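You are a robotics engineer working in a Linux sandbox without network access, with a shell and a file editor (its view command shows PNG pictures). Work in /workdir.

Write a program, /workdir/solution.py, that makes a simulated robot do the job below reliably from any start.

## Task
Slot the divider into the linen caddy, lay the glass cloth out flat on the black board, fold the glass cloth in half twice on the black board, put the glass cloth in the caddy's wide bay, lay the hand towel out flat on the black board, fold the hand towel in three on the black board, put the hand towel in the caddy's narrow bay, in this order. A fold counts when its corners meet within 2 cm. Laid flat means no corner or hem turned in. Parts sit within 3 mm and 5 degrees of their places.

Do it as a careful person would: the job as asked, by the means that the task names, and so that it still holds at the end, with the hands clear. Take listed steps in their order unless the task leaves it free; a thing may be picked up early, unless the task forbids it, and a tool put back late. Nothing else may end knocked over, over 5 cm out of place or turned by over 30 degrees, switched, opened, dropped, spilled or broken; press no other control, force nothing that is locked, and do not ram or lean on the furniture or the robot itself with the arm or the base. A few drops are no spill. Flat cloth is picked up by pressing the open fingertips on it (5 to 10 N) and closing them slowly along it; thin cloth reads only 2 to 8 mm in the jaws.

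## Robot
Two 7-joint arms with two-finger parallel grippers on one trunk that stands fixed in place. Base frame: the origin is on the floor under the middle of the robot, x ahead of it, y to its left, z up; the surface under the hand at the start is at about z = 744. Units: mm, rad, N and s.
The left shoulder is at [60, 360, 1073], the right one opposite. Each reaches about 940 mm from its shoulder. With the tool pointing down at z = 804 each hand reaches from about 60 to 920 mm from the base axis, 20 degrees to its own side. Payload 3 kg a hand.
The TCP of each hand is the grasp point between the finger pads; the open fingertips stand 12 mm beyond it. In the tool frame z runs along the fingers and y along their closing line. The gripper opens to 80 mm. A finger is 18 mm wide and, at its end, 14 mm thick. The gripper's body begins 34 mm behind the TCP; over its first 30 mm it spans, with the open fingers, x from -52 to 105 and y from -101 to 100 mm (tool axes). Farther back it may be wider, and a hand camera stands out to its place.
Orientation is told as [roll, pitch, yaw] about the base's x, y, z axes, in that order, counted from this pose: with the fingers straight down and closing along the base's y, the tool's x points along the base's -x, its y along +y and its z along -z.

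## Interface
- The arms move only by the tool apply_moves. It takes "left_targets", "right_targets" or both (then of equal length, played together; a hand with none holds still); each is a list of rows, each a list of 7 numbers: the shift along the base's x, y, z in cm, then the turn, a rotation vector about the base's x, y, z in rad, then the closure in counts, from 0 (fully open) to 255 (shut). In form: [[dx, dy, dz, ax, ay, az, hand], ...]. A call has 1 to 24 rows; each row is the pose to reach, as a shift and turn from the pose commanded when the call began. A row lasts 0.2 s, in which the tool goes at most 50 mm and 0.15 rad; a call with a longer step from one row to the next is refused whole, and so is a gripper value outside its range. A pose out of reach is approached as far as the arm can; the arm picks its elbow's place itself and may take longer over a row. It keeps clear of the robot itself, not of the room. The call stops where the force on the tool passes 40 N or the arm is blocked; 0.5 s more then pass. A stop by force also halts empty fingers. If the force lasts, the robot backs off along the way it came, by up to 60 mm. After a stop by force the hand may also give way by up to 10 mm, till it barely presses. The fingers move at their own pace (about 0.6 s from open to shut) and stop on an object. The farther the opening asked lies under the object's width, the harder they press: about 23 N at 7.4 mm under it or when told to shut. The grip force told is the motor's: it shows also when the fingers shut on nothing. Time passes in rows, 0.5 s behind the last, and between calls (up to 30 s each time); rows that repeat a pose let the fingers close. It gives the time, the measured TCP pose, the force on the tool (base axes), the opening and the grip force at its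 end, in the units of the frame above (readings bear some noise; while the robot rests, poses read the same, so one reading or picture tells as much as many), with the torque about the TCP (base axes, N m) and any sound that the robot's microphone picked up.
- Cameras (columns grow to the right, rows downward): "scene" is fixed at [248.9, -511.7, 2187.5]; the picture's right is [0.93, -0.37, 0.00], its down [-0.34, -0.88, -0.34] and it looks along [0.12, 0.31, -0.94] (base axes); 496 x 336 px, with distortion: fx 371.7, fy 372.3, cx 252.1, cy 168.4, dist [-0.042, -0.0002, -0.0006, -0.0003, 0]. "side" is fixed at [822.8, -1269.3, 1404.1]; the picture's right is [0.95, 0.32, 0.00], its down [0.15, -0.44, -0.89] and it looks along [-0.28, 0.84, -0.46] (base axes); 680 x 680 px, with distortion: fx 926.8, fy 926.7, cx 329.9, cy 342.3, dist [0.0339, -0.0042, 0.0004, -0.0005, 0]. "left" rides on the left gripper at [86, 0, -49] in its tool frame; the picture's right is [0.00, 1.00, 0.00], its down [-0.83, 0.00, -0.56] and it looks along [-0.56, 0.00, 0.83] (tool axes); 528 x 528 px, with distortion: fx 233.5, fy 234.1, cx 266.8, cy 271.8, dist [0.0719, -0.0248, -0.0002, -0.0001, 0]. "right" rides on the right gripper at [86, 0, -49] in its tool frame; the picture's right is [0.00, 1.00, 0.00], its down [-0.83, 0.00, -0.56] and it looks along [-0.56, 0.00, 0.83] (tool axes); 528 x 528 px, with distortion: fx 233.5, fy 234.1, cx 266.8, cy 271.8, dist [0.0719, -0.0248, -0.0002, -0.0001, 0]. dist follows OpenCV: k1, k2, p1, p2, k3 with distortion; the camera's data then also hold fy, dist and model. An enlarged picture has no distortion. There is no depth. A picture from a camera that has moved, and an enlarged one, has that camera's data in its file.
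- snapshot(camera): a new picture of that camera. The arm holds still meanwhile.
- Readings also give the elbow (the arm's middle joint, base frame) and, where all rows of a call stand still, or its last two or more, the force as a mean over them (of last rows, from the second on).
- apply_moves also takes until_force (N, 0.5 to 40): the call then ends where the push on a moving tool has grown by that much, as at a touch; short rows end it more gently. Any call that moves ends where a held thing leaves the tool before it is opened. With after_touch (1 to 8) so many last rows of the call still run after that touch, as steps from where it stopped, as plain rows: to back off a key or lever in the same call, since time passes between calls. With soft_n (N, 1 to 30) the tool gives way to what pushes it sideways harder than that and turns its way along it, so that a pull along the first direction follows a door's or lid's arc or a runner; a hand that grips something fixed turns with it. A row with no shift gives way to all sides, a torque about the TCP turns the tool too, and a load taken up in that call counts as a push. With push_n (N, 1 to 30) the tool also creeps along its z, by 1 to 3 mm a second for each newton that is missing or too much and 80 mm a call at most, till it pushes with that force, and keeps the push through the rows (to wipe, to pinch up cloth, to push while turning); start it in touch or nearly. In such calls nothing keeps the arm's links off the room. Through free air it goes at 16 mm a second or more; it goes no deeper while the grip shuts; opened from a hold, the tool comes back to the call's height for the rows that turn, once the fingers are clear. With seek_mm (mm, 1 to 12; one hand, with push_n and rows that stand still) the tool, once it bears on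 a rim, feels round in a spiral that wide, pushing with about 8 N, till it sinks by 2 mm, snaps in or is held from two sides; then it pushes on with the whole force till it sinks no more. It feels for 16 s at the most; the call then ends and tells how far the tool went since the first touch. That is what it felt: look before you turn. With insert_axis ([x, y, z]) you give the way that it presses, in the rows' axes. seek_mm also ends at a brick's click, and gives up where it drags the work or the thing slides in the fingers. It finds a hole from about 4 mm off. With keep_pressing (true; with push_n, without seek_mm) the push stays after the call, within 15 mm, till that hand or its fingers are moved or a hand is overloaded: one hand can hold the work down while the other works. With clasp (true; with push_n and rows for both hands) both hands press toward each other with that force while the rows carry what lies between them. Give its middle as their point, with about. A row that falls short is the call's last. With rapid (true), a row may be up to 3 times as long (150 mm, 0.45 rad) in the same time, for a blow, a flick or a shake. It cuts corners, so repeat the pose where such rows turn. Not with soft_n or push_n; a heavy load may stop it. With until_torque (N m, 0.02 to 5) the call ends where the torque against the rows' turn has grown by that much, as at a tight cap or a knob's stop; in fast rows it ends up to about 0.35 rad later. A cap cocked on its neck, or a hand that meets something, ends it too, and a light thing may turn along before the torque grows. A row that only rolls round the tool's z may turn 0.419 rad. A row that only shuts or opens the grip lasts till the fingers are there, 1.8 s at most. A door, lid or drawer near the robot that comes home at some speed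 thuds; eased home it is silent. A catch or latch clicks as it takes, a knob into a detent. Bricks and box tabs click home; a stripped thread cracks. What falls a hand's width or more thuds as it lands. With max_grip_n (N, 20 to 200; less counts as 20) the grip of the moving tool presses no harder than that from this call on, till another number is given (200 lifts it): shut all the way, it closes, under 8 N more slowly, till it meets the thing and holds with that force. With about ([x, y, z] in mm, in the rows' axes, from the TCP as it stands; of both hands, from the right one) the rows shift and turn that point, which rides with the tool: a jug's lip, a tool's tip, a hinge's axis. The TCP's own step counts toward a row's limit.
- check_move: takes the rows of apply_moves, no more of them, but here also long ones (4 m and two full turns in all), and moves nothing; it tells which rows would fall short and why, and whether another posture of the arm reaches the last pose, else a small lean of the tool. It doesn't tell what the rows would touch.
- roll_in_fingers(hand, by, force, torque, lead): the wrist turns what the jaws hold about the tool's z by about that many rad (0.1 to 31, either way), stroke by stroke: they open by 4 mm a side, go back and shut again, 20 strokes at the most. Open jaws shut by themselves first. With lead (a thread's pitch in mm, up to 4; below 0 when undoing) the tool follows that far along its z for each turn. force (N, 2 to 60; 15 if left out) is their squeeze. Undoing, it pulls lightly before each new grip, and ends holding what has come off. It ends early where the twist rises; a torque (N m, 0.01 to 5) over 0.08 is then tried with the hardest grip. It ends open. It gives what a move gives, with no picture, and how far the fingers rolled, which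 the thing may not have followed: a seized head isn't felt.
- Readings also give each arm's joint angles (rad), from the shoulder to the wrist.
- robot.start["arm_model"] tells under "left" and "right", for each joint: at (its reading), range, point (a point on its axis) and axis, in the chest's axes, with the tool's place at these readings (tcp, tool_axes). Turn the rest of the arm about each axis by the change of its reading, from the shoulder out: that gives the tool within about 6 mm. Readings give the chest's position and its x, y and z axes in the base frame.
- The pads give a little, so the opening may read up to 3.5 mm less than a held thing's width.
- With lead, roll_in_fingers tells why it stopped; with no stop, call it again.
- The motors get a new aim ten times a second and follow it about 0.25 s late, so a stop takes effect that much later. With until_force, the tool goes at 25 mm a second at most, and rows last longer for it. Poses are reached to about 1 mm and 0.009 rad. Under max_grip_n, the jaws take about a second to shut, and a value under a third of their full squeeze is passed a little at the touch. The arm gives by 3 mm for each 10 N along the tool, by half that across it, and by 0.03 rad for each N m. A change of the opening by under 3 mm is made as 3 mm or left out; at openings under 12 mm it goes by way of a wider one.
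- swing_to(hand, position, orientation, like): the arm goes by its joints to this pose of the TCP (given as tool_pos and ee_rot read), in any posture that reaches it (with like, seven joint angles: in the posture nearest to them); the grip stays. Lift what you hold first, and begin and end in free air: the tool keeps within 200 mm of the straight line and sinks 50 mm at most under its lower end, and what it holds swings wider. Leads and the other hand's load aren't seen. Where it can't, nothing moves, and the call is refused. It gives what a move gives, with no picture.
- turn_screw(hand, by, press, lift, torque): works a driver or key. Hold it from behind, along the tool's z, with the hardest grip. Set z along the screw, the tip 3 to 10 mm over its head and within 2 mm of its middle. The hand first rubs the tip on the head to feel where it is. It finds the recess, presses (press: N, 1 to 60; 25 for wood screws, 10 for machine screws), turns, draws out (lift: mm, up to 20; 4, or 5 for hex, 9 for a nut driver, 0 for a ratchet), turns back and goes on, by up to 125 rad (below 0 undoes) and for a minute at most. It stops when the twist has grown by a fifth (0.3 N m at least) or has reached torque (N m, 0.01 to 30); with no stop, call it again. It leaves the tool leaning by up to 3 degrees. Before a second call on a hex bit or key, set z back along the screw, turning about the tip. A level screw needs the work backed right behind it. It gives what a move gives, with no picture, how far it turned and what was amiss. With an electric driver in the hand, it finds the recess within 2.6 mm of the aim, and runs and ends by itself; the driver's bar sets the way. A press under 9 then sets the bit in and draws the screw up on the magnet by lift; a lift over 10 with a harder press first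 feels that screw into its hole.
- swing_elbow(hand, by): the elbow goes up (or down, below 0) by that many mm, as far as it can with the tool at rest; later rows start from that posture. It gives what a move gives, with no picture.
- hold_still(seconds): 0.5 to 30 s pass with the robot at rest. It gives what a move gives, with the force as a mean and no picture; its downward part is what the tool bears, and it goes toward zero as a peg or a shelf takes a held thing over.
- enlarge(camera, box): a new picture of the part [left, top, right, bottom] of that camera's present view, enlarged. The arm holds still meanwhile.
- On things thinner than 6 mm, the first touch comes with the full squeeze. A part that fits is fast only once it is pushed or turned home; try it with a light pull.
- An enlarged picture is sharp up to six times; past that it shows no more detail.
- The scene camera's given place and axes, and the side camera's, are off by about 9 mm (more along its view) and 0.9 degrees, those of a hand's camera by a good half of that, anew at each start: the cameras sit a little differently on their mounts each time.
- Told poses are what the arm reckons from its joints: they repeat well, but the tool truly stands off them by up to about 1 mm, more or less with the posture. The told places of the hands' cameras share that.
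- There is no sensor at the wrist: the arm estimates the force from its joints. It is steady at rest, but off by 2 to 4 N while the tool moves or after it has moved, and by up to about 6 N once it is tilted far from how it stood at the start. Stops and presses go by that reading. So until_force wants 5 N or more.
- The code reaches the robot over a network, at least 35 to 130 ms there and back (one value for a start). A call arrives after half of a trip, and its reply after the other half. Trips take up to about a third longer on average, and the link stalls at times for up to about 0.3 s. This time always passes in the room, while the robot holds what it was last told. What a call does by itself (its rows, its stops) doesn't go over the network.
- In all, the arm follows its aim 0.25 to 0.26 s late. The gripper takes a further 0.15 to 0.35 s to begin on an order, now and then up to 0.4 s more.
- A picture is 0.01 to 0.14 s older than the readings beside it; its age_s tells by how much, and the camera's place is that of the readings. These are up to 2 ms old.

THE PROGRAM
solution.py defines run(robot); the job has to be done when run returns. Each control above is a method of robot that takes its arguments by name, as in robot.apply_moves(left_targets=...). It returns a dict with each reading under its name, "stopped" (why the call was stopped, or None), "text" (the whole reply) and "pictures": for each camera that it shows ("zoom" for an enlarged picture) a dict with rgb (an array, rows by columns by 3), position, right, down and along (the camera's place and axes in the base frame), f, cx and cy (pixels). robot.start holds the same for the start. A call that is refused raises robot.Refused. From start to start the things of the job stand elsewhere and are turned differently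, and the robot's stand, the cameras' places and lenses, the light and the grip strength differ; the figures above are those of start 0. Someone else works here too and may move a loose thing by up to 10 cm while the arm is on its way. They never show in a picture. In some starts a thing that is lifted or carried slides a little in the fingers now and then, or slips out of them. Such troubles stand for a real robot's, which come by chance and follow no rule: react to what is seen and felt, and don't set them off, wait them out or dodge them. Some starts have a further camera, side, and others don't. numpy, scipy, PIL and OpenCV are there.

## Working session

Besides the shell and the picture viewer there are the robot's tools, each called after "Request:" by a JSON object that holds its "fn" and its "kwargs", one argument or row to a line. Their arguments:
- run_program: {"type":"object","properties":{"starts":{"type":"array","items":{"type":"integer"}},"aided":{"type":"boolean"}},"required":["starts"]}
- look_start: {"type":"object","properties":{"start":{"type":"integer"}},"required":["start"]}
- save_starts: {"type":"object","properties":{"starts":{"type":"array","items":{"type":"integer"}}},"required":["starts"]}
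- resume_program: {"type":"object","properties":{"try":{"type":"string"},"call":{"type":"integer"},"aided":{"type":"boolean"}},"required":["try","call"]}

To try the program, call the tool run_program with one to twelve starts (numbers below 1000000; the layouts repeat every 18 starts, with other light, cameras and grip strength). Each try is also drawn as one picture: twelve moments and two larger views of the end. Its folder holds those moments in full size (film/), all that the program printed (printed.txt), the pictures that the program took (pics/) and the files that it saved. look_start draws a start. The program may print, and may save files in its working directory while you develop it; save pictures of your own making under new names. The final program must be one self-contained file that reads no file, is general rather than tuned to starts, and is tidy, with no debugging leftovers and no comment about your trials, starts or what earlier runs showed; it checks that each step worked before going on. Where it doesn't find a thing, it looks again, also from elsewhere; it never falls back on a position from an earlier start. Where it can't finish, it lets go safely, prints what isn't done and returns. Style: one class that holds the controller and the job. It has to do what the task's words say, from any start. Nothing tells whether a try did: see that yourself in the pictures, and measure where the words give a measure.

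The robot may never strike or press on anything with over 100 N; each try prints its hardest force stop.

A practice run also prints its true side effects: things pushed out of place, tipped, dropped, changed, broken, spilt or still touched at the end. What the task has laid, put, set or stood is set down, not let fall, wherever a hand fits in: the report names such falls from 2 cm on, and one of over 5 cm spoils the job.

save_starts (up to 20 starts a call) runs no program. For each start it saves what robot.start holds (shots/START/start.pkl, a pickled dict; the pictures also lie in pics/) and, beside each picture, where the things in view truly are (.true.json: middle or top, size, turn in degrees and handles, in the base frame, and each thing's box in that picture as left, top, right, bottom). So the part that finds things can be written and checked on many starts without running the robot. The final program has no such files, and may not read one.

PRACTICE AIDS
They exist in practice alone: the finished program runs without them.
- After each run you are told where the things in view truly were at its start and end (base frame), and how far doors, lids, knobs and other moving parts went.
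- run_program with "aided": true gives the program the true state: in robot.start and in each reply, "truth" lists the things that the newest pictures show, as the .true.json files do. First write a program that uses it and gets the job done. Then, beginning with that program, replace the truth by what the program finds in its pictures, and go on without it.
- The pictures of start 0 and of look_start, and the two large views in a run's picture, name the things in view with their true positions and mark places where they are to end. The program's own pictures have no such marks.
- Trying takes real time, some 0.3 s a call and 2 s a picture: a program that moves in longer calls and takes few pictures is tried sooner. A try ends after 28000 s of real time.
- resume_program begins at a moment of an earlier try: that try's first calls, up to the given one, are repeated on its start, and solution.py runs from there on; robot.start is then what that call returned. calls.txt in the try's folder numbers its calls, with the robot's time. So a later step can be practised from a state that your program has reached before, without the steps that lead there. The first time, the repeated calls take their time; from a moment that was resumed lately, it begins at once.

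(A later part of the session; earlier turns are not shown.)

```bash
cd /workdir && cat src/b1_view.py
```

```text
class Frame(namedtuple("Frame", "middle yaw size")):
    """A level rectangle: its middle, the direction of its first side, and its two side lengths."""

    @property
    def axes(self):
        return np.array([heading(self.yaw), normal_of(heading(self.yaw))])

    def world(self, local):
        return self.middle + np.asarray(local, float) @ self.axes

    def local(self, xy):
        return (np.asarray(xy, float)[..., :2] - self.middle) @ self.axes.T

    def corners(self):
        return self.world(np.array([[-1, -1], [1, -1], [1, 1], [-1, 1]]) * self.size / 2)

    def outside(self, xy):
        """How far points lie outside the rectangle; below 0 inside."""
        return np.max(np.abs(self.local(xy)) - self.size / 2, axis=-1)

    def facing(self, yaw):
        """The same rectangle with the first side nearest to a direction."""
        quarters = round(wrap(yaw - self.yaw) / (np.pi / 2))
        return Frame(self.middle, wrap(self.yaw + quarters * np.pi / 2), self.size[::-1] if quarters % 2 else self.size)

    @staticmethod
    def around(points, yaw=0.0):
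        middle, size, degrees = cv2.minAreaRect(np.asarray(points, np.float32))
        return Frame(np.array(middle), np.radians(degrees), np.array(size)).facing(yaw)


class View:
    """A picture with its camera.

    mount corrects a hand camera's told place (shift and turn, in its own axes); gain scales the colours.
    """

    def __init__(self, picture, mount=None, gain=1.0):
        self.picture, self.gain = picture, gain
        self.last_row = np.inf if mount is None else FINGER_ROW
        self.eye = np.array(picture["position"], float)
        self.axes = np.array([picture["right"], picture["down"], picture["along"]], float).T
        if mount is not None:
            self.eye = self.eye + self.axes @ mount[:3]
            self.axes = self.axes @ turn(mount[3:])
        self.focal = np.array([picture["f"], picture.get("fy") or picture["f"]], float)
        self.centre = np.array([picture["cx"], picture["cy"]], float)
        self.lens = np.zeros(5) if picture.get("dist") is None else np.array(picture["dist"], float)

    @property
    def rgb(self):
        return (self.picture["rgb"] * self.gain).astype(np.float32)

    @property
    def size(self):
        return np.array(self.picture["rgb"].shape[1::-1])

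    def distort(self, ideal):
        k1, k2, p1, p2, k3 = self.lens
        x, y = ideal[..., 0], ideal[..., 1]
        r2 = np.minimum(x * x + y * y, 3.0)
        gain = 1 + r2 * (k1 + r2 * (k2 + r2 * k3))
        return np.stack([x * gain + 2 * p1 * x * y + p2 * (r2 + 2 * x * x),
                         y * gain + p1 * (r2 + 2 * y * y) + 2 * p2 * x * y], -1)

    def ideal(self, xy, z):
        xy = np.asarray(xy, float)
        seen = (xy - self.eye[:2]) @ self.axes[:2] + (np.asarray(z, float) - self.eye[2])[..., None] * self.axes[2]
        return seen[..., :2] / np.maximum(seen[..., 2:], 1.0)

    def pixels(self, xy, z):
        return self.distort(self.ideal(xy, z)) * self.focal + self.centre

    def shows(self, xy, z):
        """Whether points are in the picture, clear of the hand's own fingers."""
        ideal = self.ideal(xy, z)
        pixels = self.distort(ideal) * self.focal + self.centre
        inside = np.all((pixels >= 1) & (pixels <= self.size - 2), axis=-1)
        return inside & (ideal[..., 1] < self.last_row)

    def on_level(self, pixels, z):
        """Where the rays of pixels meet a height."""
        bent = (np.asarray(pixels, float) - self.centre) / self.focal
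        ideal = bent
        for _ in range(6):
            ideal = ideal + bent - self.distort(ideal)
        rays = ideal @ self.axes[:, :2].T + self.axes[:, 2]
        return self.eye[:2] + rays[..., :2] * ((z - self.eye[2]) / rays[..., 2])[..., None]

    def colours(self, xy, z):
        """The colours at a grid of points."""
        pixels = self.pixels(xy, z).astype(np.float32)
        return cv2.remap(self.rgb, pixels, None, cv2.INTER_LINEAR, borderMode=cv2.BORDER_REPLICATE)


class Plan:
    """A picture redrawn to scale as it falls on a level plane; rows run along x, columns along y."""

    def __init__(self, view, middle, reach, z, step):
        self.step, self.origin = step, np.asarray(middle[:2], float) - reach
        ticks = np.arange(0, 2 * reach, step)
        self.xy = self.origin + np.stack(np.meshgrid(ticks, ticks, indexing="ij"), -1)
        self.seen = view.shows(self.xy, z)
        self.rgb = view.colours(self.xy, z)


def greenness(rgb):
    return (rgb[..., 1] - np.maximum(rgb[..., 0], 0.5 * (rgb[..., 0] + rgb[..., 2]))) / (rgb[..., 1] + 8)


def is_green(rgb):
    return (greenness(rgb) > 0.1) & (rgb[..., 2] < 1.2 * rgb[..., 1])


def is_grey(rgb):
    return (np.ptp(rgb, axis=-1) < 0.3 * rgb.max(axis=-1) + 2) & (greenness(rgb) < 0.06)


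def is_wood(rgb):
    red, green, blue = np.moveaxis(rgb, -1, 0)
    return (red > 1.08 * green) & (green > 1.04 * blue) & (red > 1.25 * blue + 4)


def redness(rgb):
    return (rgb[..., 0] - rgb[..., 1]) / (rgb[..., 0] + 8)


def disc(radius):
    return cv2.getStructuringElement(cv2.MORPH_ELLIPSE, (2 * radius + 1, 2 * radius + 1))


def opened(mask, radius):
    return cv2.morphologyEx(mask.astype(np.uint8), cv2.MORPH_OPEN, disc(radius)) > 0


def closed(mask, radius):
    return cv2.morphologyEx(mask.astype(np.uint8), cv2.MORPH_CLOSE, disc(radius)) > 0


def largest(mask):
    labels, count = ndimage.label(mask)
    return labels == 1 + np.argmax(np.bincount(labels.ravel())[1:]) if count else mask


# How a box-shaped thing stands out: the height of its top, the shade that changes at its edge, and a test
# of the colours just inside and just outside that edge.
Looks = namedtuple("Looks", "top shade parts")
BOARD_LOOKS = Looks(BOARD_Z, lambda c: c[..., 1], lambda inner, outer: is_grey(inner) & is_green(outer))
CADDY_LOOKS = Looks(RIM_Z, lambda c: c[..., 0] - 0.5 * c[..., 2],
                    lambda inner, outer: is_wood(inner) & (inner[..., 0] > 85)
                    & (~is_wood(outer) | (outer[..., 0] < 0.6 * inner[..., 0])))
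DIVIDER_LOOKS = Looks(TABLE_Z + DIVIDER_HEIGHT, lambda c: c[..., 1] - 0.5 * c[..., 0],
                      lambda inner, outer: (redness(inner) > 0.1) & (redness(outer) < 0.05))


def edge_pixels(view, points, outward, z, reach, looks):
    """Look across a straight edge at points along it; returns the pixels at which the shade changes."""
    spans = np.linalg.norm(view.pixels(points + outward, z) - view.pixels(points, z), axis=-1)
    steps = 0.25 / np.maximum(spans, 0.05)
    half = int(np.ceil(reach / steps.min())) + 14
    offsets = steps[:, None] * np.arange(-half, half + 1)
    lines = points[:, None] + offsets[..., None] * outward
    colours, seen = view.colours(lines, z), view.shows(lines, z)
    smooth = ndimage.uniform_filter1d(colours, 5, axis=1)
    fits = looks.parts(smooth[:, :-24], smooth[:, 24:]) & seen[:, :-24] & seen[:, 24:]
    fits &= np.abs(offsets[:, 12:-12]) <= reach
    slope = np.abs(ndimage.gaussian_filter1d(looks.shade(colours), 3.0, axis=1, order=1))
    found = []
    for row in np.flatnonzero(fits.any(axis=1)):
        i = 12 + int(np.argmax(slope[row, 12:-12] * fits[row]))
        before, peak, after = slope[row, i - 1:i + 2]
        if peak > max(before, after):
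            shift = 0.5 * (before - after) / (before - 2 * peak + after)
            found.append(lines[row, i] + shift * steps[row] * outward)
    return view.pixels(np.reshape(found, (-1, 2)), z)


def frame_sides(frame, spacing, inset=6.0):
    """For each side of a rectangle: its axis, its sign, points along it and the way outward."""
    for axis in (0, 1):
        span = max(frame.size[1 - axis] / 2 - inset, 2.0)
        along = np.linspace(-span, span, max(int(2 * span / spacing), 3))
        for sign in (-1, 1):
            outward = sign * frame.axes[axis]
            yield axis, sign, frame.middle + outward * frame.size[axis] / 2 + along[:, None] * frame.axes[1 - axis], outward


def box_edges(view, frame, reach, looks):
    """What a view shows of a box's outline, near a footprint: for each side its pixels, height, axis and sign."""
    for axis, sign, points, outward in frame_sides(frame, 14.0, reach / 2 + 6):
        z = TABLE_Z if (view.eye[:2] - points[0]) @ outward > 0 else looks.top
        points = points[view.shows(points, z)]
        pixels = edge_pixels(view, points, outward, z, reach, looks) if len(points) > 2 else []
        if len(pixels):
            yield pixels, z, axis, sign


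def side_misfit(view, pixels, z, frame, axis, sign):
    """By how many pixels edge points miss a side of a rectangle."""
    points = view.on_level(pixels, z)
    spans = np.linalg.norm(view.pixels(points + frame.axes[axis], z) - view.pixels(points, z), axis=-1)
    return (sign * frame.local(points)[:, axis] - frame.size[axis] / 2) * spans


def fit_box(view, frame, reaches, looks):
    """Shift and turn a box's footprint until it fits a view, seeking its edges within ever smaller reaches.

    Returns the footprint and, for each axis and sign, how many edge points bear that side out.
    """
    def misfits(x):
        return [side_misfit(view, pixels, z, Frame(x[:2], x[2], frame.size), axis, sign) for pixels, z, axis, sign in edges]

    for reach in reaches:
        edges = list(box_edges(view, frame, reach, looks))
        first = np.array([*frame.middle, frame.yaw])
        x = least_squares(lambda x: np.concatenate(misfits(x) + [(x - first) * (0.01, 0.01, 1.0)]), first,
                          loss="soft_l1", f_scale=1.5, x_scale=(1, 1, 0.01)).x
        frame = Frame(x[:2], x[2], frame.size)
    support = np.zeros((2, 2), int)
    for (_, _, axis, sign), misfit in zip(edges, misfits(x)):
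        support[axis, int(sign > 0)] = np.sum(np.abs(misfit) < 3)
    return frame, support


def rough_divider(view, table, caddy):
    """The rough footprint of the long brown thing on the table; None if the view doesn't show it."""
    plan = Plan(view, view.eye, 700, TABLE_Z + DIVIDER_HEIGHT / 2, 2.0)
    toward = view.eye[:2] - plan.xy
    share = DIVIDER_HEIGHT / 2 / (view.eye[2] - RIM_Z)
    free = np.minimum(caddy.outside(plan.xy + share * toward), caddy.outside(plan.xy - share * toward)) > 4
    brown = (redness(plan.rgb) > 0.1) & (redness(plan.rgb) < 0.42) & plan.seen & free & (table.outside(plan.xy) < 0)
    mask = largest(opened(brown, 1))
    if mask.sum() < 300:
        return None
    frame = Frame.around(plan.xy[mask])
    frame = frame.facing(frame.yaw + np.pi / 2 * np.argmax(frame.size))
    return frame if frame.size[0] > 0.5 * DIVIDER_SIZE[0] and frame.size[1] < 100 else None


def slot_side(view, caddy):
    """On which side of the caddy's middle its end walls bear the ribs of the slot."""
    def contrast(side):
        local = np.stack(np.meshgrid((caddy.size[0] / 2 - CADDY_WALL - np.array([3, 5, 7])) * [[1], [-1]],
                                     side * SLOT_OFFSET + np.arange(-17, 18), indexing="ij"), -1)
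        return view.colours(caddy.world(local), RIM_Z - 4)[..., 0].std(axis=1).sum()

    return max((1, -1), key=contrast)


def divider_in(view, caddy):
    """The footprint of the divider if it stands in the caddy, parallel to the slot; else None."""
    across = np.arange(-150.0, 150.0, 0.5)
    local = np.stack(np.meshgrid(np.linspace(-100, 100, 41), across, indexing="ij"), -1)
    shade = np.percentile(view.colours(caddy.world(local), CADDY_FLOOR_Z + DIVIDER_HEIGHT)[..., 0], 80, axis=0)
    band = across[largest(shade < 0.75 * np.median(shade))]
    if len(band) < 12:
        return None
    away = np.sign(band.mean() - caddy.local(view.eye)[1])
    offset = away * ((away * band).max() - DIVIDER_SIZE[1] / 2)
    return Frame(caddy.world((0, offset)), caddy.yaw, DIVIDER_SIZE)


def survey(view):
    """Rough places of the table, the board and the caddy in a wide view; None for what isn't seen."""
    plan = Plan(view, (600, -200), 1100, BOARD_Z, 5.0)
    rgb = cv2.GaussianBlur(plan.rgb, (0, 0), 1.0)
    labels, _ = ndimage.label(opened(is_green(rgb) & plan.seen, 2))
    areas = np.bincount(labels.ravel())
    green = (labels > 0) & (areas[labels] > max(800, 0.15 * areas[1:].max(initial=0)))
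    if not green.any():
        return None, None, None
    table = Frame.around(plan.xy[green])
    on_table = plan.seen & (table.outside(plan.xy) < -10)
    dark = rgb.mean(axis=-1) < 1.15 * np.median(rgb[green][:, 1])
    found = []
    for mask in (is_grey(rgb) & dark, is_wood(rgb)):
        mask = largest(opened(closed(mask & on_table, 1), 12))
        found.append(Frame.around(plan.xy[mask], table.yaw) if mask.sum() > 1200 else None)
    return table, *found


def tint_of(views, board):
    """The gains that make the black board neutral in one camera's views."""
    grid = board.world(np.stack(np.meshgrid(*np.outer(board.size, np.linspace(-0.35, 0.35, 30))), -1))
    colour = np.median(np.vstack([view.colours(grid, BOARD_Z)[view.shows(grid, BOARD_Z)] for view in views]), axis=0)
    return colour.mean() / colour


def calibrate(shots, board, mounts, tints):
    """Fit the board and the hand cameras' mounts to the board's edges in shots of (hand, picture).

    Returns the board, the mounts and the typical misfit in pixels.
    """
    scale = np.array([5.0, 5.0, 5.0, 0.01, 0.01, 0.01])

    def unpack(x):
        return Frame(x[:2], x[2], x[3:5]), {"left": x[5:11] * scale, "right": x[11:17] * scale}

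    def misfit(x):
        frame, mount = unpack(x)
        parts = [side_misfit(View(picture, mount[hand]), pixels, z, frame, axis, sign) / 0.4
                 for hand, picture, pixels, z, axis, sign in edges]
        return np.concatenate(parts + [x[5:], (x[:5] - first[:5]) / 100])

    x = first = np.concatenate([board.middle, [board.yaw], board.size, mounts["left"] / scale, mounts["right"] / scale])
    for reach in (70.0, 12.0, 4.0):
        edges = [(hand, picture, *edge) for hand, picture in shots
                 for edge in box_edges(View(picture, mounts[hand], tints[hand]), board, reach, BOARD_LOOKS)]
        x = least_squares(misfit, x, loss="soft_l1" if reach > 20 else "cauchy", f_scale=2.0, x_scale="jac", max_nfev=25).x
        board, mounts = unpack(x)
    return board, mounts, 0.4 * float(np.median(np.abs(misfit(x))))
```

```bash
cd /workdir && cat src/c_motion.py src/d_look.py
```

```text
class LinenJob:
    """The controller and the job."""

    def __init__(self, robot):
        self.robot = robot
        self.state = robot.start
        chest = np.array(robot.start["chest position"])
        self.shoulder = {h: chest + robot.start["arm_model"][h]["point"][0] for h in HANDS}
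        self.opening = {h: 80.0 for h in HANDS}
        self.sunk = {h: 0.0 for h in HANDS}
        self.mount = {h: np.zeros(6) for h in HANDS}
        self.tint = {}
        self.table = self.board = self.caddy = self.slot = self.heap = None

    # ------------------------------------------------------------------ arm geometry

    def tcp(self, hand):
        return np.array(self.state[hand + "_tool_pos"], float)

    def axes(self, hand):
        return Rotation.from_euler("xyz", self.state[hand + "_ee_rot"]).as_matrix() @ TOOL_DOWN

    def width(self, hand):
        return float(self.state[hand + "_width"])

    def force(self, hand):
        return np.array(self.state[hand + "_force"], float)

    def bearing(self, hand, at):
        return angle_of(np.asarray(at)[:2] - self.shoulder[hand][:2])

    def pose(self, hand):
        """The present pose, with the yaw counted within the wrist's range."""
        at, axes = self.tcp(hand), self.axes(hand)
        cross = np.cross(-UP, axes[:, 2])
        lean = unit(cross) * np.arctan2(np.linalg.norm(cross), -axes[2, 2])
        yaw = angle_of((turn(-lean) @ axes @ TOOL_DOWN)[:, 0])
        middle = self.bearing(hand, at) + SIDE[hand] * np.mean(YAW_RANGE)
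        return Pose(at, middle + wrap(yaw - middle), self.opening[hand], lean)

    def yaws(self, hand, at, yaw, period=np.pi):
        """Those of the equivalent yaws that the wrist can take at a place."""
        bearing = self.bearing(hand, at)
        options = bearing + wrap(yaw - bearing, period) + period * np.arange(-2, 3)
        return [y for y in options if YAW_RANGE[0] <= SIDE[hand] * (y - bearing) <= YAW_RANGE[1]]

    def needed_lean(self, hand, at):
        """The least outward lean of the fingers with which a place is reached; None if there is none."""
        offset = np.asarray(at) - self.shoulder[hand]
        tilt = np.linspace(-0.7, 1.3, 401)
        out = np.hypot(*offset[:2]) - HAND_LENGTH * np.sin(tilt) - WRIST_OFFSET * np.cos(tilt)
        up = offset[2] + HAND_LENGTH * np.cos(tilt) - WRIST_OFFSET * np.sin(tilt)
        span = np.hypot(out, up)
        fits = tilt[(span <= WRIST_FAR) & (span >= WRIST_NEAR) & (out >= WRIST_OUT)]
        return float(fits[np.argmin(np.abs(fits))]) if len(fits) else None

    def lean_for(self, hand, at):
        tilt = self.needed_lean(hand, at)
        if tilt is None:
            raise Trouble("a place is out of the %s hand's reach" % hand)
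        return lean_toward(heading(self.bearing(hand, at)) * tilt)

    def wrist(self, hand, at, along):
        """Where the wrist is, from the shoulder, with the TCP at a place and the fingers along a direction."""
        offset = at - HAND_LENGTH * along - self.shoulder[hand]
        return offset - WRIST_OFFSET * unit(offset - (offset @ along) * along)

    def reaches(self, hand, pose):
        wrist = self.wrist(hand, pose.at, tool_axes(pose.yaw, pose.lean)[:, 2])
        twist = SIDE[hand] * (pose.yaw - self.bearing(hand, pose.at))
        return (WRIST_NEAR <= np.linalg.norm(wrist) <= WRIST_FAR and np.hypot(*wrist[:2]) >= WRIST_OUT
                and YAW_RANGE[0] <= twist <= YAW_RANGE[1])

    def clears(self, pose):
        """Whether gripper and camera keep off the table and the caddy in a pose."""
        under = pose.at + UNDERSIDE @ tool_axes(pose.yaw, pose.lean).T
        return bool(np.all(under[:, 2] > np.where(self.caddy.outside(under) < 6, RIM_Z + 1.5, BOARD_Z + 9)))

    def fitted(self, hand, point, yaw, lean, axis):
        """The pose with the fingertips at a point that leans about an axis no further than it must; or None."""
        for tilt in np.outer(np.arange(33) * 0.04, (1, -1)).ravel()[1:]:
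            leaning = lean + tilt * axis
            pose = Pose(point - FINGERTIP * tool_axes(yaw, leaning)[:, 2], yaw, None, leaning)
            if self.reaches(hand, pose) and self.clears(pose):
                return pose
        return None

    def stance(self, points, yaws, level=False):
        """Poses that bring the fingertips of one hand or both to points; None if there are none.

        Hands that come close lean apart. With level, both fingertips of a hand stay at one height.
        """
        for splay in np.arange(5) * 0.08:
            poses = {}
            for hand, point in points.items():
                lean = lean_toward(splay * unit(points.get(OTHER[hand], point) - point))
                axis = lean_toward(heading(yaws[hand] if level else self.bearing(hand, point)))
                poses[hand] = self.fitted(hand, point, yaws[hand], (lean @ axis) * axis if level else lean, axis)
                if poses[hand] is None:
                    return None
            if len(poses) == 1 or self.arm_gap(poses) > ARM_GAP:
                return poses
        return None

    def arm_spheres(self, hand, pose):
        """Spheres (x, y, z, radius) that cover forearm, wrist, gripper and camera in a pose."""
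        lean = self.lean_for(hand, pose.at) if pose.lean is None else pose.lean
        axes, shoulder = tool_axes(pose.yaw, lean), self.shoulder[hand]
        wrist = self.wrist(hand, pose.at, axes[:, 2])
        span, ahead = np.linalg.norm(wrist), unit(wrist)
        foot = (UPPER_ARM ** 2 - FOREARM ** 2 + span ** 2) / (2 * span)
        elbow = foot * ahead + np.sqrt(max(UPPER_ARM ** 2 - foot ** 2, 0)) * unit(UP - ahead[2] * ahead)
        plate = at_height(unit(normal_of(ahead)), 0.0)
        links = [[*(shoulder + wrist + t * (elbow - wrist) + aside * plate), radius]
                 for t, aside, radius in ((0, 0, 58), (0, 80, 50), (0.17, 75, 48), (0.35, 55, 48), (0.45, 0, 60),
                                          (0.63, 0, 65), (0.8, 0, 80), (1, 0, 100))]
        return np.vstack([links, np.c_[pose.at + HAND_SPHERES[:, :3] @ axes.T, HAND_SPHERES[:, 3]]])

    def arm_gap(self, poses):
        """The clearance between the two arms in these poses."""
        a, b = (self.arm_spheres(hand, poses[hand]) for hand in HANDS)
        return float((np.linalg.norm(a[:, None, :3] - b[None, :, :3], axis=2) - a[:, None, 3] - b[None, :, 3]).min())

    # ------------------------------------------------------------------ moving

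    def apply(self, rows, **options):
        """Play rows of (TCP, tool axes, opening) for one hand or both."""
        for hand, poses in rows.items():
            axes = self.axes(hand)
            origin = self.tcp(hand) + self.sunk[hand] * axes[:, 2]
            options[hand + "_targets"] = [
                [*((at - origin) / 10).tolist(), *turn_between(axes, aim).tolist(), int(round(255 * (1 - gap / 80)))]
                for at, aim, gap in poses]
        self.state = self.robot.apply_moves(**options)
        for hand, poses in rows.items():
            self.opening[hand] = poses[-1][2]
            self.sunk[hand] = 0.0 if self.state["stopped"] else GIVE * options.get("push_n", 0.0)
        return self.state["stopped"]

    def leg(self, hand, start, end, count):
        """Rows that lead from one pose to the next."""
        rest = start.lean - self.lean_for(hand, start.at) if end.lean is None else None
        rows = []
        for t in np.arange(count + 1) / count:
            at = start.at + t * (end.at - start.at)
            if end.lean is None:
                lean = self.lean_for(hand, at) + (1 - t) * rest
            else:
                lean = start.lean + t * (end.lean - start.lean)
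            rows.append((at, tool_axes(start.yaw + t * (end.yaw - start.yaw), lean), end.opening))
        return rows, end._replace(lean=lean)

    def move(self, stages, pace=44.0, **options):
        """Lead hands through stages of {hand: pose}, at so many mm a row. Returns why it stopped, if it did."""
        rapid = pace > 46
        turn_pace = 0.36 if rapid else 0.135
        now = {hand: self.pose(hand) for hand in stages[0]}
        rows = {hand: [] for hand in now}
        for stage in stages:
            goals = {hand: Pose(now[hand].at if goal.at is None else np.asarray(goal.at, float),
                                now[hand].yaw if goal.yaw is None else goal.yaw,
                                now[hand].opening if goal.opening is None else goal.opening, goal.lean)
                     for hand, goal in stage.items()}
            count = max(1, *(int(np.ceil(np.linalg.norm(goals[h].at - now[h].at) / pace)) for h in now))
            while True:
                legs = {hand: self.leg(hand, now[hand], goals[hand], count) for hand in now}
                widest = max(np.linalg.norm(turn_between(a[1], b[1]))
                             for part, _ in legs.values() for a, b in zip(part, part[1:]))
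                if widest <= turn_pace:
                    break
                count = max(count + 1, int(count * widest / turn_pace))
            for hand, (part, now[hand]) in legs.items():
                rows[hand] += part[1:]
        if rapid:
            options["rapid"] = True
        for first in range(0, len(rows[next(iter(now))]), 24):
            part = {hand: rows[hand][first:first + 24] for hand in now}
            stopped = self.apply(part, **options)
            if stopped:
                return stopped
            if any(np.linalg.norm(self.tcp(hand) - part[hand][-1][0]) > 12 for hand in now):
                return "fell short"
        return None

    def go(self, stages, pace=44.0):
        """A move that has to arrive."""
        stopped = self.move(stages, pace)
        if stopped:
            raise Trouble("a move ended early: %s" % stopped)

    def grip(self, hands, openings, **options):
        """Work the fingers where the hands stand."""
        return self.apply({hand: [(self.tcp(hand) + self.sunk[hand] * self.axes(hand)[:, 2], self.axes(hand), gap)
                                  for gap in openings] for hand in hands}, **options)

    def rest_pose(self, hand):
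        at = at_height(self.shoulder[hand][:2] + 400 * heading(0.75 * SIDE[hand]), 1080)
        return Pose(at, 0.0, 80.0, np.zeros(3))

    def camera_pose(self, hand, eye, yaw, tilt):
        """The pose that puts a hand's camera at a place, the fingers tilted back under it by an angle."""
        lean = lean_toward(-heading(yaw) * tilt)
        return Pose(eye - tool_axes(yaw, lean) @ CAMERA_MOUNT, yaw, 80.0, lean)

    def route_gap(self, stages):
        """The least clearance between the arms on the way through pairs of poses."""
        return min(self.arm_gap({h: Pose(*(p + t * (q - p) for p, q in zip(a[h], b[h]))) for h in HANDS})
                   for a, b in zip(stages, stages[1:]) for t in np.linspace(0, 1, 10))

    def travel(self, goals):
        """Take empty hands to poses by way of free air; a hand without one is parked."""
        def shifted(poses, apart):
            across = at_height(unit((poses["left"].at - poses["right"].at)[:2]), 0.0)
            moved = {}
            for hand, pose in poses.items():
                pose = pose._replace(at=at_height(pose.at, max(pose.at[2], TRAVEL_Z)))
                aside = pose._replace(at=pose.at + SIDE[hand] * apart * across)
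                moved[hand] = aside if self.reaches(hand, aside) else pose
            return moved

        def parked(hand, pose):
            rest = self.rest_pose(hand)
            return rest._replace(yaw=self.bearing(hand, rest.at) + pose.yaw - self.bearing(hand, pose.at))

        goals = {hand: goals.get(hand) or self.rest_pose(hand) for hand in HANDS}
        now = {hand: self.pose(hand) for hand in HANDS}
        first, last, out, back = shifted(now, 0), shifted(goals, 0), shifted(now, 90), shifted(goals, 90)
        detours = [[], [back], [out], [out, back]] + [[{**first, h: back[h]}, back] for h in HANDS]
        detours.append([out] + [{h: parked(h, poses[h]) for h in HANDS} for poses in (now, goals)] + [back])
        wanted = min(50, self.arm_gap(first) - 3, self.arm_gap(last) - 3)
        detour = next((d for d in detours if self.route_gap([first, *d, last]) > wanted), detours[-1])
        stages = [first] * int(min(p.at[2] for p in now.values()) < TRAVEL_Z - 30) + detour + [last]
        stages += [goals] * int(min(p.at[2] for p in goals.values()) < TRAVEL_Z)
        self.go(stages, 100.0)

    def untwist(self):
        """Bring back up an elbow that has swung aside, as the clearance between the arms counts on that."""
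        for hand in HANDS:
            pose, angles = self.pose(hand), self.state[hand + "_joint angles"]
            ahead = unit(self.wrist(hand, pose.at, self.axes(hand)[:, 2])[:2])
            elbow = self.state[hand + "_elbow"] - self.shoulder[hand]
            if abs(elbow[:2] @ normal_of(ahead)) > 110 or abs(angles[2]) > 1.0:
                base = -SIDE[hand] * angle_of(ahead)
                like = [base, np.arctan2(elbow[:2] @ ahead, elbow[2]) - 0.255, 0.0, angles[3], 0.0, angles[5],
                        base + SIDE[hand] * pose.yaw]
                self.log("untwist", hand, elbow[:2] @ normal_of(ahead), angles)
                try:
                    self.state = self.robot.swing_to(hand=hand, position=pose.at.tolist(), like=[float(a) for a in like],
                                                     orientation=list(self.state[hand + "_ee_rot"]))
                except self.robot.Refused:
                    continue
                self.log("untwisted", self.state[hand + "_joint angles"])

    # ------------------------------------------------------------------ looking

    def picture(self, camera):
        """A new view, its colours scaled so that the board is neutral and the table's green reads 100."""
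        view = View(self.robot.snapshot(camera=camera)["pictures"][camera], self.mount.get(camera), self.tint.get(camera, 1.0))
        if self.tint:
            rgb = view.rgb
            top = is_green(cv2.blur(rgb, (5, 5))) & prism_mask(view, self.table, TABLE_Z, TABLE_Z)
            if top.sum() > 200:
                view.gain = view.gain * 100 / np.percentile(rgb[top][:, 1], 60)
        return view

    def enlarged(self, camera, view, points, z, margin):
        """A closer view of the part of a view that holds these points."""
        pixels = np.vstack([view.pixels(points + margin * heading(a), z) for a in np.arange(8) * np.pi / 4])
        box = np.concatenate([np.clip(pixels.min(axis=0), 0, view.size), np.clip(pixels.max(axis=0), 0, view.size)])
        reply = self.robot.enlarge(camera=camera, box=[int(v) for v in box])
        return View(reply["pictures"]["zoom"], self.mount.get(camera), view.gain)

    def view_pose(self, hand, target, height, twists=(0.0, 0.5, -0.5)):
        """A pose from which a hand's camera looks down on a place, and how far it has to stand off."""
        bearing = self.bearing(hand, target)
        for back in (0, -40, 40, -80, 80, -120, 120, -160, 160, 200, 240, 280, 320, 360, 400, 450, 500, 600):
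            for tilt in (0.35, 0.2, 0.05):
                for yaw in bearing - SIDE[hand] * np.array(twists):
                    eye = target - heading(yaw) * height * np.tan(0.37 - tilt) - heading(bearing) * back
                    aside = back * np.cos(yaw - bearing) / height
                    pose = self.camera_pose(hand, at_height(eye, BOARD_Z + height), yaw, tilt - 0.8 * np.arctan(aside))
                    if self.reaches(hand, pose):
                        return pose, float(np.linalg.norm(eye - target))
        raise Trouble("no view of a place from the %s hand" % hand)

    def look(self, hand, target, height, twists=(0.0, 0.5, -0.5)):
        self.travel({hand: self.view_pose(hand, target, height, twists)[0]})
        return self.picture(hand)

    def overview(self):
        self.travel({})
        return self.picture("scene")

    def find_workplace(self):
        """Find table, board and caddy, and true up the hand cameras on the board's edges."""
        scene = self.overview()
        self.table, rough, self.caddy = survey(scene)
        for hand, place in (("right", (550, -350)), ("right", (550, -650)), ("left", (550, 100))):
            if rough is None or self.caddy is None:
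                table, board, caddy = survey(self.look(hand, np.array(place), 560))
                self.table, rough, self.caddy = self.table or table, rough or board, self.caddy or caddy
        if rough is None or self.caddy is None:
            raise Trouble("the board or the caddy isn't seen")
        shots = [(hand, self.robot.start["pictures"][hand]) for hand in HANDS]
        for hand, offset, height, twist in (("left", (0, 0), 430, 0.0), ("left", (-170, 170), 230, 1.2),
                                            ("left", (60, 190), 260, -1.0), ("right", (0, 0), 430, 0.0),
                                            ("right", (-170, 130), 220, 1.4), ("right", (170, -170), 220, 2.4),
                                            ("right", (170, -170), 220, -1.2)):
            shots.append((hand, self.look(hand, rough.world(offset), height, (twist,)).picture))
        self.tint = {hand: tint_of([View(p, self.mount[hand]) for h, p in shots if h == hand], rough) for hand in HANDS}
        self.tint["scene"] = tint_of([scene], rough)
        self.board, self.mount, misfit = calibrate(shots, rough, self.mount, self.tint)
        self.log("calibrated", self.board, misfit, self.tint)
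        if misfit > 1:
            raise Trouble("the board's edges aren't seen clearly")
        shift = self.board.corners()[2] - rough.corners()[2]
        self.table = self.table._replace(middle=self.table.middle + shift, yaw=self.board.yaw)
        self.caddy = self.squared(self.caddy._replace(middle=self.caddy.middle + shift))

    @staticmethod
    def squared(caddy):
        """A rough footprint of the caddy with its true size, the first side along the slot."""
        return caddy.facing(caddy.yaw + np.pi / 2 * np.argmin(caddy.size))._replace(size=CADDY_SIZE)

    def hand_for(self, xy):
        return min(HANDS, key=lambda hand: np.linalg.norm(xy - self.shoulder[hand][:2]))

    def above(self, hand, frame, z, yaw=None):
        """The pose over a thing's middle with the jaws across its first side, as near to a yaw as can be."""
        yaw = self.bearing(hand, frame.middle) - 0.5 * SIDE[hand] if yaw is None else yaw
        at = at_height(frame.middle, z)
        return Pose(at, min(self.yaws(hand, at, frame.yaw), key=lambda y: abs(y - yaw)), 80.0, self.lean_for(hand, at))

    def look_along(self, hand, frame):
        """A view from over a thing's first axis that shows both its ends."""
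        pose = self.above(hand, frame, RIM_Z + 270)
        at = pose.at - at_height(50 * heading(pose.yaw), 0.0)
        self.travel({hand: pose._replace(at=at, lean=self.lean_for(hand, at))})
        return self.picture(hand)

    def find_caddy(self):
        """Measure the caddy from straight above; returns the view."""
        for attempt in range(5):
            view = self.look_along(self.hand_for(self.caddy.middle), self.caddy)
            caddy, support = fit_box(view, self.caddy, (110.0, 40.0, 10.0, 4.0), CADDY_LOOKS)
            self.log("caddy", caddy, support.tolist())
            moved = np.linalg.norm(caddy.middle - self.caddy.middle)
            if support.max(axis=1).min() >= 10:
                self.caddy = caddy
                if moved < 25 and (support.min() >= 6 or attempt > 1):
                    return view
            else:
                self.caddy = self.squared(survey(self.overview())[2] or self.caddy)
        raise Trouble("the caddy isn't seen clearly")

    def find_cloth(self, cloth, near=None, height=470.0):
        """The cloth's outline, seen from above by a hand; it is sought near a place first, then everywhere."""
        places = [near, None] + [self.table.world((x, y)) for y in (450, 0, -450) for x in (-120, 120)]
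        for place in places[near is None:]:
            if place is None:
                rough = Outline.find(self.overview(), cloth, self.table, self.caddy)
                if rough is None:
                    continue
                place = rough.middle
            for rise in (0.0, 50.0, 90.0):
                hand = min(HANDS, key=lambda h: self.view_pose(h, place, height + rise)[1]
                           + 0.05 * np.linalg.norm(place - self.shoulder[h][:2]))
                view = self.look(hand, place, height + rise)
                outline = Outline.find(view, cloth, self.table, self.caddy)
                other = Outline.find(view, HAND_TOWEL, self.table, self.caddy) if cloth is GLASS_CLOTH else None
                if other and (other.whole or self.heap is None):
                    self.heap = Frame.around(other.points)
                if outline is None:
                    break
                place = Frame.around(outline.points).middle
                if outline.whole:
                    close = self.enlarged(hand, view, outline.points, BOARD_Z, 25.0)
                    self.untwist()
                    return Outline.find(close, cloth, self.table, self.caddy) or outline
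        raise Trouble("the %s isn't seen" % cloth.name)
```

```bash
cd /workdir && cat src/d_z_divider.py src/e_pinch.py src/dev.py
```

```text
    # ------------------------------------------------------------------ the divider

    def find_divider(self, hand, view):
        """Measure the divider from straight above; it is sought in a view first, then all over the table."""
        for place in [None] + [self.table.world((x, y)) for y in (-400, 0, 400) for x in (120, -120)]:
            if place is not None:
                view = self.look(self.hand_for(place), place, 450.0)
            divider = rough_divider(view, self.table, self.caddy)
            for _ in range(3 if divider else 0):
                aim, view = divider.middle, self.look_along(hand, divider)
                divider = rough_divider(view, self.table, self.caddy)
                if divider is None:
                    break
                divider, support = fit_box(view, divider._replace(size=DIVIDER_SIZE), (20.0, 20.0, 6.0), DIVIDER_LOOKS)
                self.log("divider", divider, support.tolist())
                if np.linalg.norm(divider.middle - aim) < 20 and support[0].max() >= 2 and support[1].min() >= 8:
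                    return divider
        raise Trouble("the divider isn't seen standing on the table")

    def still_stands(self, hand, divider):
        """Come down close over the divider; False if it has been moved meanwhile."""
        self.go([{hand: self.above(hand, divider, RIM_Z + 42, self.pose(hand).yaw)}], 70.0)
        seen, support = fit_box(self.picture(hand), divider, (10.0, 4.0), DIVIDER_LOOKS)
        self.log("close look", divider.local(seen.middle), support.tolist())
        return support[1].max() >= 4 and abs(divider.local(seen.middle)[1]) < 3

    def holds_divider(self, hand):
        return self.opening[hand] == 0 and -4.5 < self.width(hand) - DIVIDER_SIZE[1] < 3

    def lift_clear(self, hand):
        self.move([{hand: Pose(at_height(self.tcp(hand), RIM_Z + DIVIDER_HEIGHT + 10))}], 30.0)

    def take_divider(self, hand, divider, top):
        """Grip the divider by the middle of its top edge and lift it; True if it comes along."""
        grasp = self.above(hand, divider, top - DIVIDER_BITE, self.pose(hand).yaw)._replace(opening=40.0)
        if not self.move([{hand: grasp}], 20.0):
            self.grip([hand], [20.0, 0.0])
            self.log("gripped", self.width(hand), self.state[hand + "_finger_force"], self.force(hand))
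        if not self.holds_divider(hand):
            self.grip([hand], [60.0])
        self.lift_clear(hand)
        return self.holds_divider(hand)

    def put_divider_back(self, hand, stand):
        """Stand the divider on the table again, which also sets it level."""
        over = self.above(hand, stand, RIM_Z + DIVIDER_HEIGHT + 25)
        self.move([{hand: Pose(at_height(self.tcp(hand), over.at[2]))}, {hand: over}], 30.0)
        down = self.above(hand, stand, TABLE_Z + DIVIDER_HEIGHT - DIVIDER_BITE - 6, over.yaw)
        self.move([{hand: down}], 5.0, until_force=8.0)
        self.grip([hand], [20.0, 50.0])

    def caddy_unmoved(self, hand):
        view = self.picture(hand)
        view.last_row = PALM_ROW
        seen, support = fit_box(view, self.caddy, (14.0, 6.0), CADDY_LOOKS)
        self.log("hover look", self.caddy.local(seen.middle), support.tolist())
        self.dbg("hover")
        return support.max(axis=1).min() >= 2 and np.linalg.norm(seen.middle - self.caddy.middle) < 12

    def lower_divider(self, hand):
        """Dip one end into its slot, slide it against the wall, level the divider and lower it; True once down."""
        slot = Frame(self.caddy.world((0, self.slot)), self.caddy.yaw, DIVIDER_SIZE)
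        yaw = self.above(hand, slot, RIM_Z + 60).yaw
        ahead = heading(yaw)
        wall = slot.middle - (CADDY_SIZE[0] / 2 - CADDY_WALL) * ahead
        heel = np.array([DIVIDER_SIZE[0] / 2, 0.0, DIVIDER_HEIGHT - DIVIDER_BITE - 12])

        def stages(*steps):
            return [{hand: Pose(at_height(wall + play * ahead, z) - tool_axes(yaw, lean_toward(tilt * ahead)) @ heel,
                                yaw, None, lean_toward(tilt * ahead))} for play, z, tilt in steps]

        if (self.move(stages((5, RIM_Z + 32, 0.0), (5, RIM_Z + 20, 0.07))) or not self.caddy_unmoved(hand)
                or self.move(stages((5, RIM_Z, 0.07)), 4.0, until_force=8.0)
                or self.move(stages((-5, RIM_Z, 0.07), (-5, RIM_Z, 0.06), (-4.2, RIM_Z, 0.05), (-4, RIM_Z, 0.035),
                                    (-4, RIM_Z, 0.02), (-4, RIM_Z, 0.0)), 2.5, until_force=12.0)):
            return False
        self.move(stages((-4, RIM_Z - 15, 0.0), (1.5, CADDY_FLOOR_Z + 16, 0.0)), 5.0, until_force=15.0)
        self.grip([hand], [0.0] * 5, push_n=8.0)
        self.log("lowered", self.tcp(hand), self.force(hand))
        return self.tcp(hand)[2] < CADDY_FLOOR_Z + DIVIDER_HEIGHT

    def feel_top(self, hand, divider):
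        """Press the shut fingers on the divider in the caddy; returns the height of its top."""
        over = self.above(hand, divider, RIM_Z + 75)._replace(opening=0.0)
        self.go([{hand: over}], 70.0)
        self.move([{hand: Pose(at_height(over.at, CADDY_FLOOR_Z + DIVIDER_HEIGHT + FINGERTIP + 3))}], 5.0, until_force=7.0)
        self.grip([hand], [0.0] * 6, push_n=9.0)
        top = self.tcp(hand)[2] - FINGERTIP
        self.log("pressed", top, self.force(hand), self.caddy.local(divider.middle))
        self.move([{hand: Pose(at_height(over.at, top + 40))}])
        self.grip([hand], [40.0])
        return top

    def fit_divider(self):
        stand = None
        for attempt in range(9):
            view = self.find_caddy()
            self.slot = self.slot or SLOT_OFFSET * slot_side(view, self.caddy)
            hand = self.hand_for(self.caddy.middle)
            inside = stand and divider_in(view, self.caddy)
            if inside:
                top = self.feel_top(hand, inside)
                if abs(self.caddy.local(inside.middle)[1] - self.slot) < 5 and abs(top - CADDY_FLOOR_Z - DIVIDER_HEIGHT) < 4:
                    return
                self.take_divider(hand, inside, top)
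            else:
                stand = self.find_divider(hand, view)
                if (self.still_stands(hand, stand) and self.take_divider(hand, stand, TABLE_Z + DIVIDER_HEIGHT)
                        and self.lower_divider(hand)):
                    self.grip([hand], [40.0])
            if self.holds_divider(hand):
                self.put_divider_back(hand, stand)
        raise Trouble("the divider would not go into its slot")

    # ------------------------------------------------------------------ pinching cloth

    def surface(self, nip):
        """The height of what lies under the higher of the two fingers."""
        fingers = nip.at + np.outer((1, -1), nip.closing) * (nip.opening / 2 + 7)
        return BOARD_Z if self.board.outside(fingers).min() < 9 else TABLE_Z

    @staticmethod
    def nips(outline, tip, toward=None):
        """The ways to pinch a tip of the cloth; toward is where the other hand will hold it."""
        inward = unit(tip.edges[0] + tip.edges[1])
        if tip.square > 0.4:
            nips = [Nip(tip.at + 30 * inward, normal_of(inward), 42.0, False, 0.0 if toward is None else 0.5)]
            for along, across in (tip.edges, tip.edges[::-1]):
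                cost = 0.2 if toward is None else 0.0 if along @ toward > across @ toward else 0.9
                nips.append(Nip(tip.at + HEM_INSET * along + HEM_DEPTH * across, across, HEM_OPENING, False, cost))
            return nips
        nips = []
        for skew in (0.0, 0.4, -0.4, 0.8, -0.8):
            closing = heading(angle_of(inward) + np.pi / 2 + skew)
            for depth in (32.0, 24.0):
                low, high = outline.span(tip.at + depth * inward, closing)
                if high - low < 68:
                    at = tip.at + depth * inward + (low + high) / 2 * closing
                    nips.append(Nip(at, closing, min(high - low + 24, 80.0), True, 0.5 * abs(skew)))
                    break
            else:
                nips.append(Nip(tip.at + 36 * inward, closing, 54.0, False, 0.3 + 0.5 * abs(skew)))
        return nips

    def pinch_stances(self, nips, thickness):
        """Every set of poses in which the hands can make these nips, each with how awkward it is."""
        points = {h: at_height(nip.at, self.surface(nip) + thickness) for h, nip in nips.items()}
        for yaws in product(*(self.yaws(h, nip.at, angle_of(nip.closing) - np.pi / 2) for h, nip in nips.items())):
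            poses = self.stance(points, dict(zip(nips, yaws)), level=True)
            if poses:
                yield sum(nips[h].cost + 2 * np.linalg.norm(poses[h].lean) for h in nips), poses

    def holds(self, hand):
        return self.opening[hand] == 0 and self.width(hand) > 0.45

    def pinch(self, nips, poses, slack):
        """Press the open fingertips down, from slack mm above the poses on, and close them along the cloth."""
        def raised(height):
            return {h: p._replace(at=p.at + (height + 9 * np.linalg.norm(p.lean)) * UP, opening=nips[h].opening)
                    for h, p in poses.items()}

        def still(hand, gap, shift=0.0):
            return self.tcp(hand) + self.sunk[hand] * self.axes(hand)[:, 2] + shift, self.axes(hand), gap

        self.travel(raised(70))
        self.move([raised(slack + 12), raised(slack)], 30.0)
        idle = {h: float(np.clip(self.force(h)[2], -2, 3)) for h in poses}
        push = PINCH_PUSH + float(np.mean(list(idle.values())))
        for _ in range(3):
            stopped = self.apply({h: [still(h, nips[h].opening)] * int(3 + slack / 3) for h in poses}, push_n=push)
            if stopped or all(self.force(h)[2] - idle[h] > 3 for h in poses):
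                break
        self.log("pressed", [(h, nips[h].astride, fingertips(self.pose(h))[2] - self.surface(nips[h]), idle[h], self.force(h)[2]) for h in poses])
        rows = {}
        for hand, nip in nips.items():
            height = fingertips(self.pose(hand))[2] - 9 * np.linalg.norm(poses[hand].lean) - self.surface(nip)
            if nip.astride and height < 1.5:
                shift = 0.8 * UP - self.sunk[hand] * self.axes(hand)[:, 2]
            else:
                shift = -GIVE * np.clip(PINCH_PUSH + idle[hand] - self.force(hand)[2], -3, 7) * UP
            toward = unit(nips.get(OTHER[hand], nip).at - nip.at)
            slacken = at_height(toward * abs(toward @ nip.closing) * (0.0 if nip.astride else 0.4 * nip.opening), 0.0)
            rows[hand] = [still(hand, left * nip.opening, shift + (1 - left) * slacken) for left in (1, 0.75, 0.5, 0, 0)]
        self.apply(rows)
        for _ in range(2):
            if min(self.state[h + "_finger_force"] for h in poses) < 8:
                self.grip(poses, [0.0] * 3)
        self.log("pinched", [(h, self.tcp(h), self.width(h), self.state[h + "_finger_force"], self.force(h)[2]) for h in poses])

    def shifted(self, hands, shift):
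        """The stage in which hands have moved on by a shift without turning."""
        return {h: self.pose(h)._replace(at=self.tcp(h) + shift) for h in hands}

    def let_go(self, hands, away=(0.0, 0.0)):
        """Open the fingers and draw them off the cloth."""
        self.grip(hands, [20.0, 50.0])
        self.move([self.shifted(hands, at_height(away, height)) for height in (28, 110)])

import time, pickle, traceback, json
SX=[565.0,598.6,427.3,406.1,672.8,473.4,507.5,462.2,483.9,519.6,600.4,652.7,624.2,567.9,403.9,617.8,408.6,547.0]
np.set_printoptions(precision=1,suppress=True,linewidth=200)
class Spy:
    def __init__(s,robot):
        s.r=robot;s.start=robot.start;s.Refused=robot.Refused;s.truth={};s.n=0;s.t0=time.time();s.t=robot.start.get('time_s',0);s.f=open('log.txt','w');s.g=open('texts.txt','w');s.last=robot.start;s.note(robot.start)
    def note(s,o):
        for x in o.get('truth') or []: s.truth[x['name']]=x
        if 'time_s' in o: s.t=o['time_s'];s.last=o
    def log(s,*a): print('[%d %.0f|%.0f]'%(s.n,s.t,time.time()-s.t0),*a,file=s.f,flush=True)
    def __getattr__(s,name):
        def call(**kw):
            o=getattr(s.r,name)(**kw);s.n+=1;s.note(o)
            print('#',s.n,name,{k:(v if 'targets' not in k else (len(v),np.round(v[-1],2).tolist())) for k,v in kw.items()},'\n',o['text'],file=s.g,flush=True)
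            for n in('glass cloth','hand towel'):
                if n in s.truth: print('T',n,s.truth[n]['own_corners'],file=s.g,flush=True)
            if o.get('stopped'): s.log('STOPPED',o['stopped'])
            for c,p in (o.get('pictures') or {}).items():
                q=dict(p);q['rgb']=cv2.imencode('.png',p['rgb'][:,:,::-1])[1]
                pickle.dump(dict(pic=q,cam=kw.get('camera'),truth=s.truth,state={k:v for k,v in s.last.items() if k not in('pictures','truth','text','arm_model')},extra=s.extra()),open('p%04d.pkl'%s.n,'wb'))
            return o
        return call
class Dev(LinenJob):
    def __init__(s,robot):
        spy=Spy(robot);spy.extra=lambda:{k:(tuple(v) if isinstance(v,tuple) else v) for k,v in vars(s).items() if k in('mount','board','caddy','table','slot','tint','heap')}
        if 'arm_model' not in robot.start:
            spy.start=dict(robot.hold_still(seconds=.5));spy.note(spy.start);spy.start['arm_model']={h:{'point':[[60,360*SIDE[h],0]]} for h in HANDS}
        super().__init__(spy);s.log=spy.log;s.T=spy.truth
        s.k=int(np.argmin(np.abs(np.array(SX)-spy.start['left_tool_pos'][0])))
    tries=7;cur='glass cloth';sidepics=()
    def dbg(s,tag,**kw):
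        t=s.T.get(s.cur)
        s.log('DBG',tag,{k:(round(v,2) if isinstance(v,float) else v) for k,v in kw.items() if k not in('outline','tips','nips','cloth')},*( (np.array(t['own_corners']).astype(int).tolist(),t['lies_open']) if t else ()))
        pickle.dump(dict(tag=tag,n=s.robot.n,truth=t,**kw),open('d%04d_%s.pkl'%(s.robot.n,tag.replace(' ','_')),'wb'))
        if tag in s.sidepics:
            hs=[h for h in HANDS if s.opening[h]==0] or HANDS;c=np.mean([s.tcp(h) for h in hs],0)
            s.zoom(c-[0,0,(c[2]-BOARD_Z)/4],max(130,.6*(c[2]-BOARD_Z),np.linalg.norm(s.tcp(hs[0])-c)+50))
    def restore(s):
        for k,v in CTX.items():
            if isinstance(v,tuple): v=Frame(np.array(v[0]),v[1],np.array(v[2]))
            elif isinstance(v,dict): v={a:np.array(b) for a,b in v.items()}
            setattr(s,k,v)
        s.tint=s.tint or {c:np.ones(3) for c in('left','right','scene')};s.slot=s.slot or 23.
        for h in HANDS:
            s.opening[h]=0. if s.width(h)<16 else s.width(h)
    def zoom(s,at,r=110,cam='side'):
        try:
            if not hasattr(s,'sv'): s.sv=View(s.robot.snapshot(camera=cam)['pictures'][cam])
            s.enlarged(cam,s.sv,np.array([at[:2],at[:2]]),np.array([at[2]-r*.6,at[2]+r*.3]),r)
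        except Exception: pass
    def jaws(s,hs=HANDS,r=95):
        for h in hs: s.robot.enlarge(camera=h,box=[264-r,375-r,264+r,375+r])
    def own(s,n): return np.array(s.T[n]['own_corners'])
def run(robot):
    j=Exp(robot)
    try: j.main()
    except Exception: j.log('EXC',traceback.format_exc())
    j.log('END')
```

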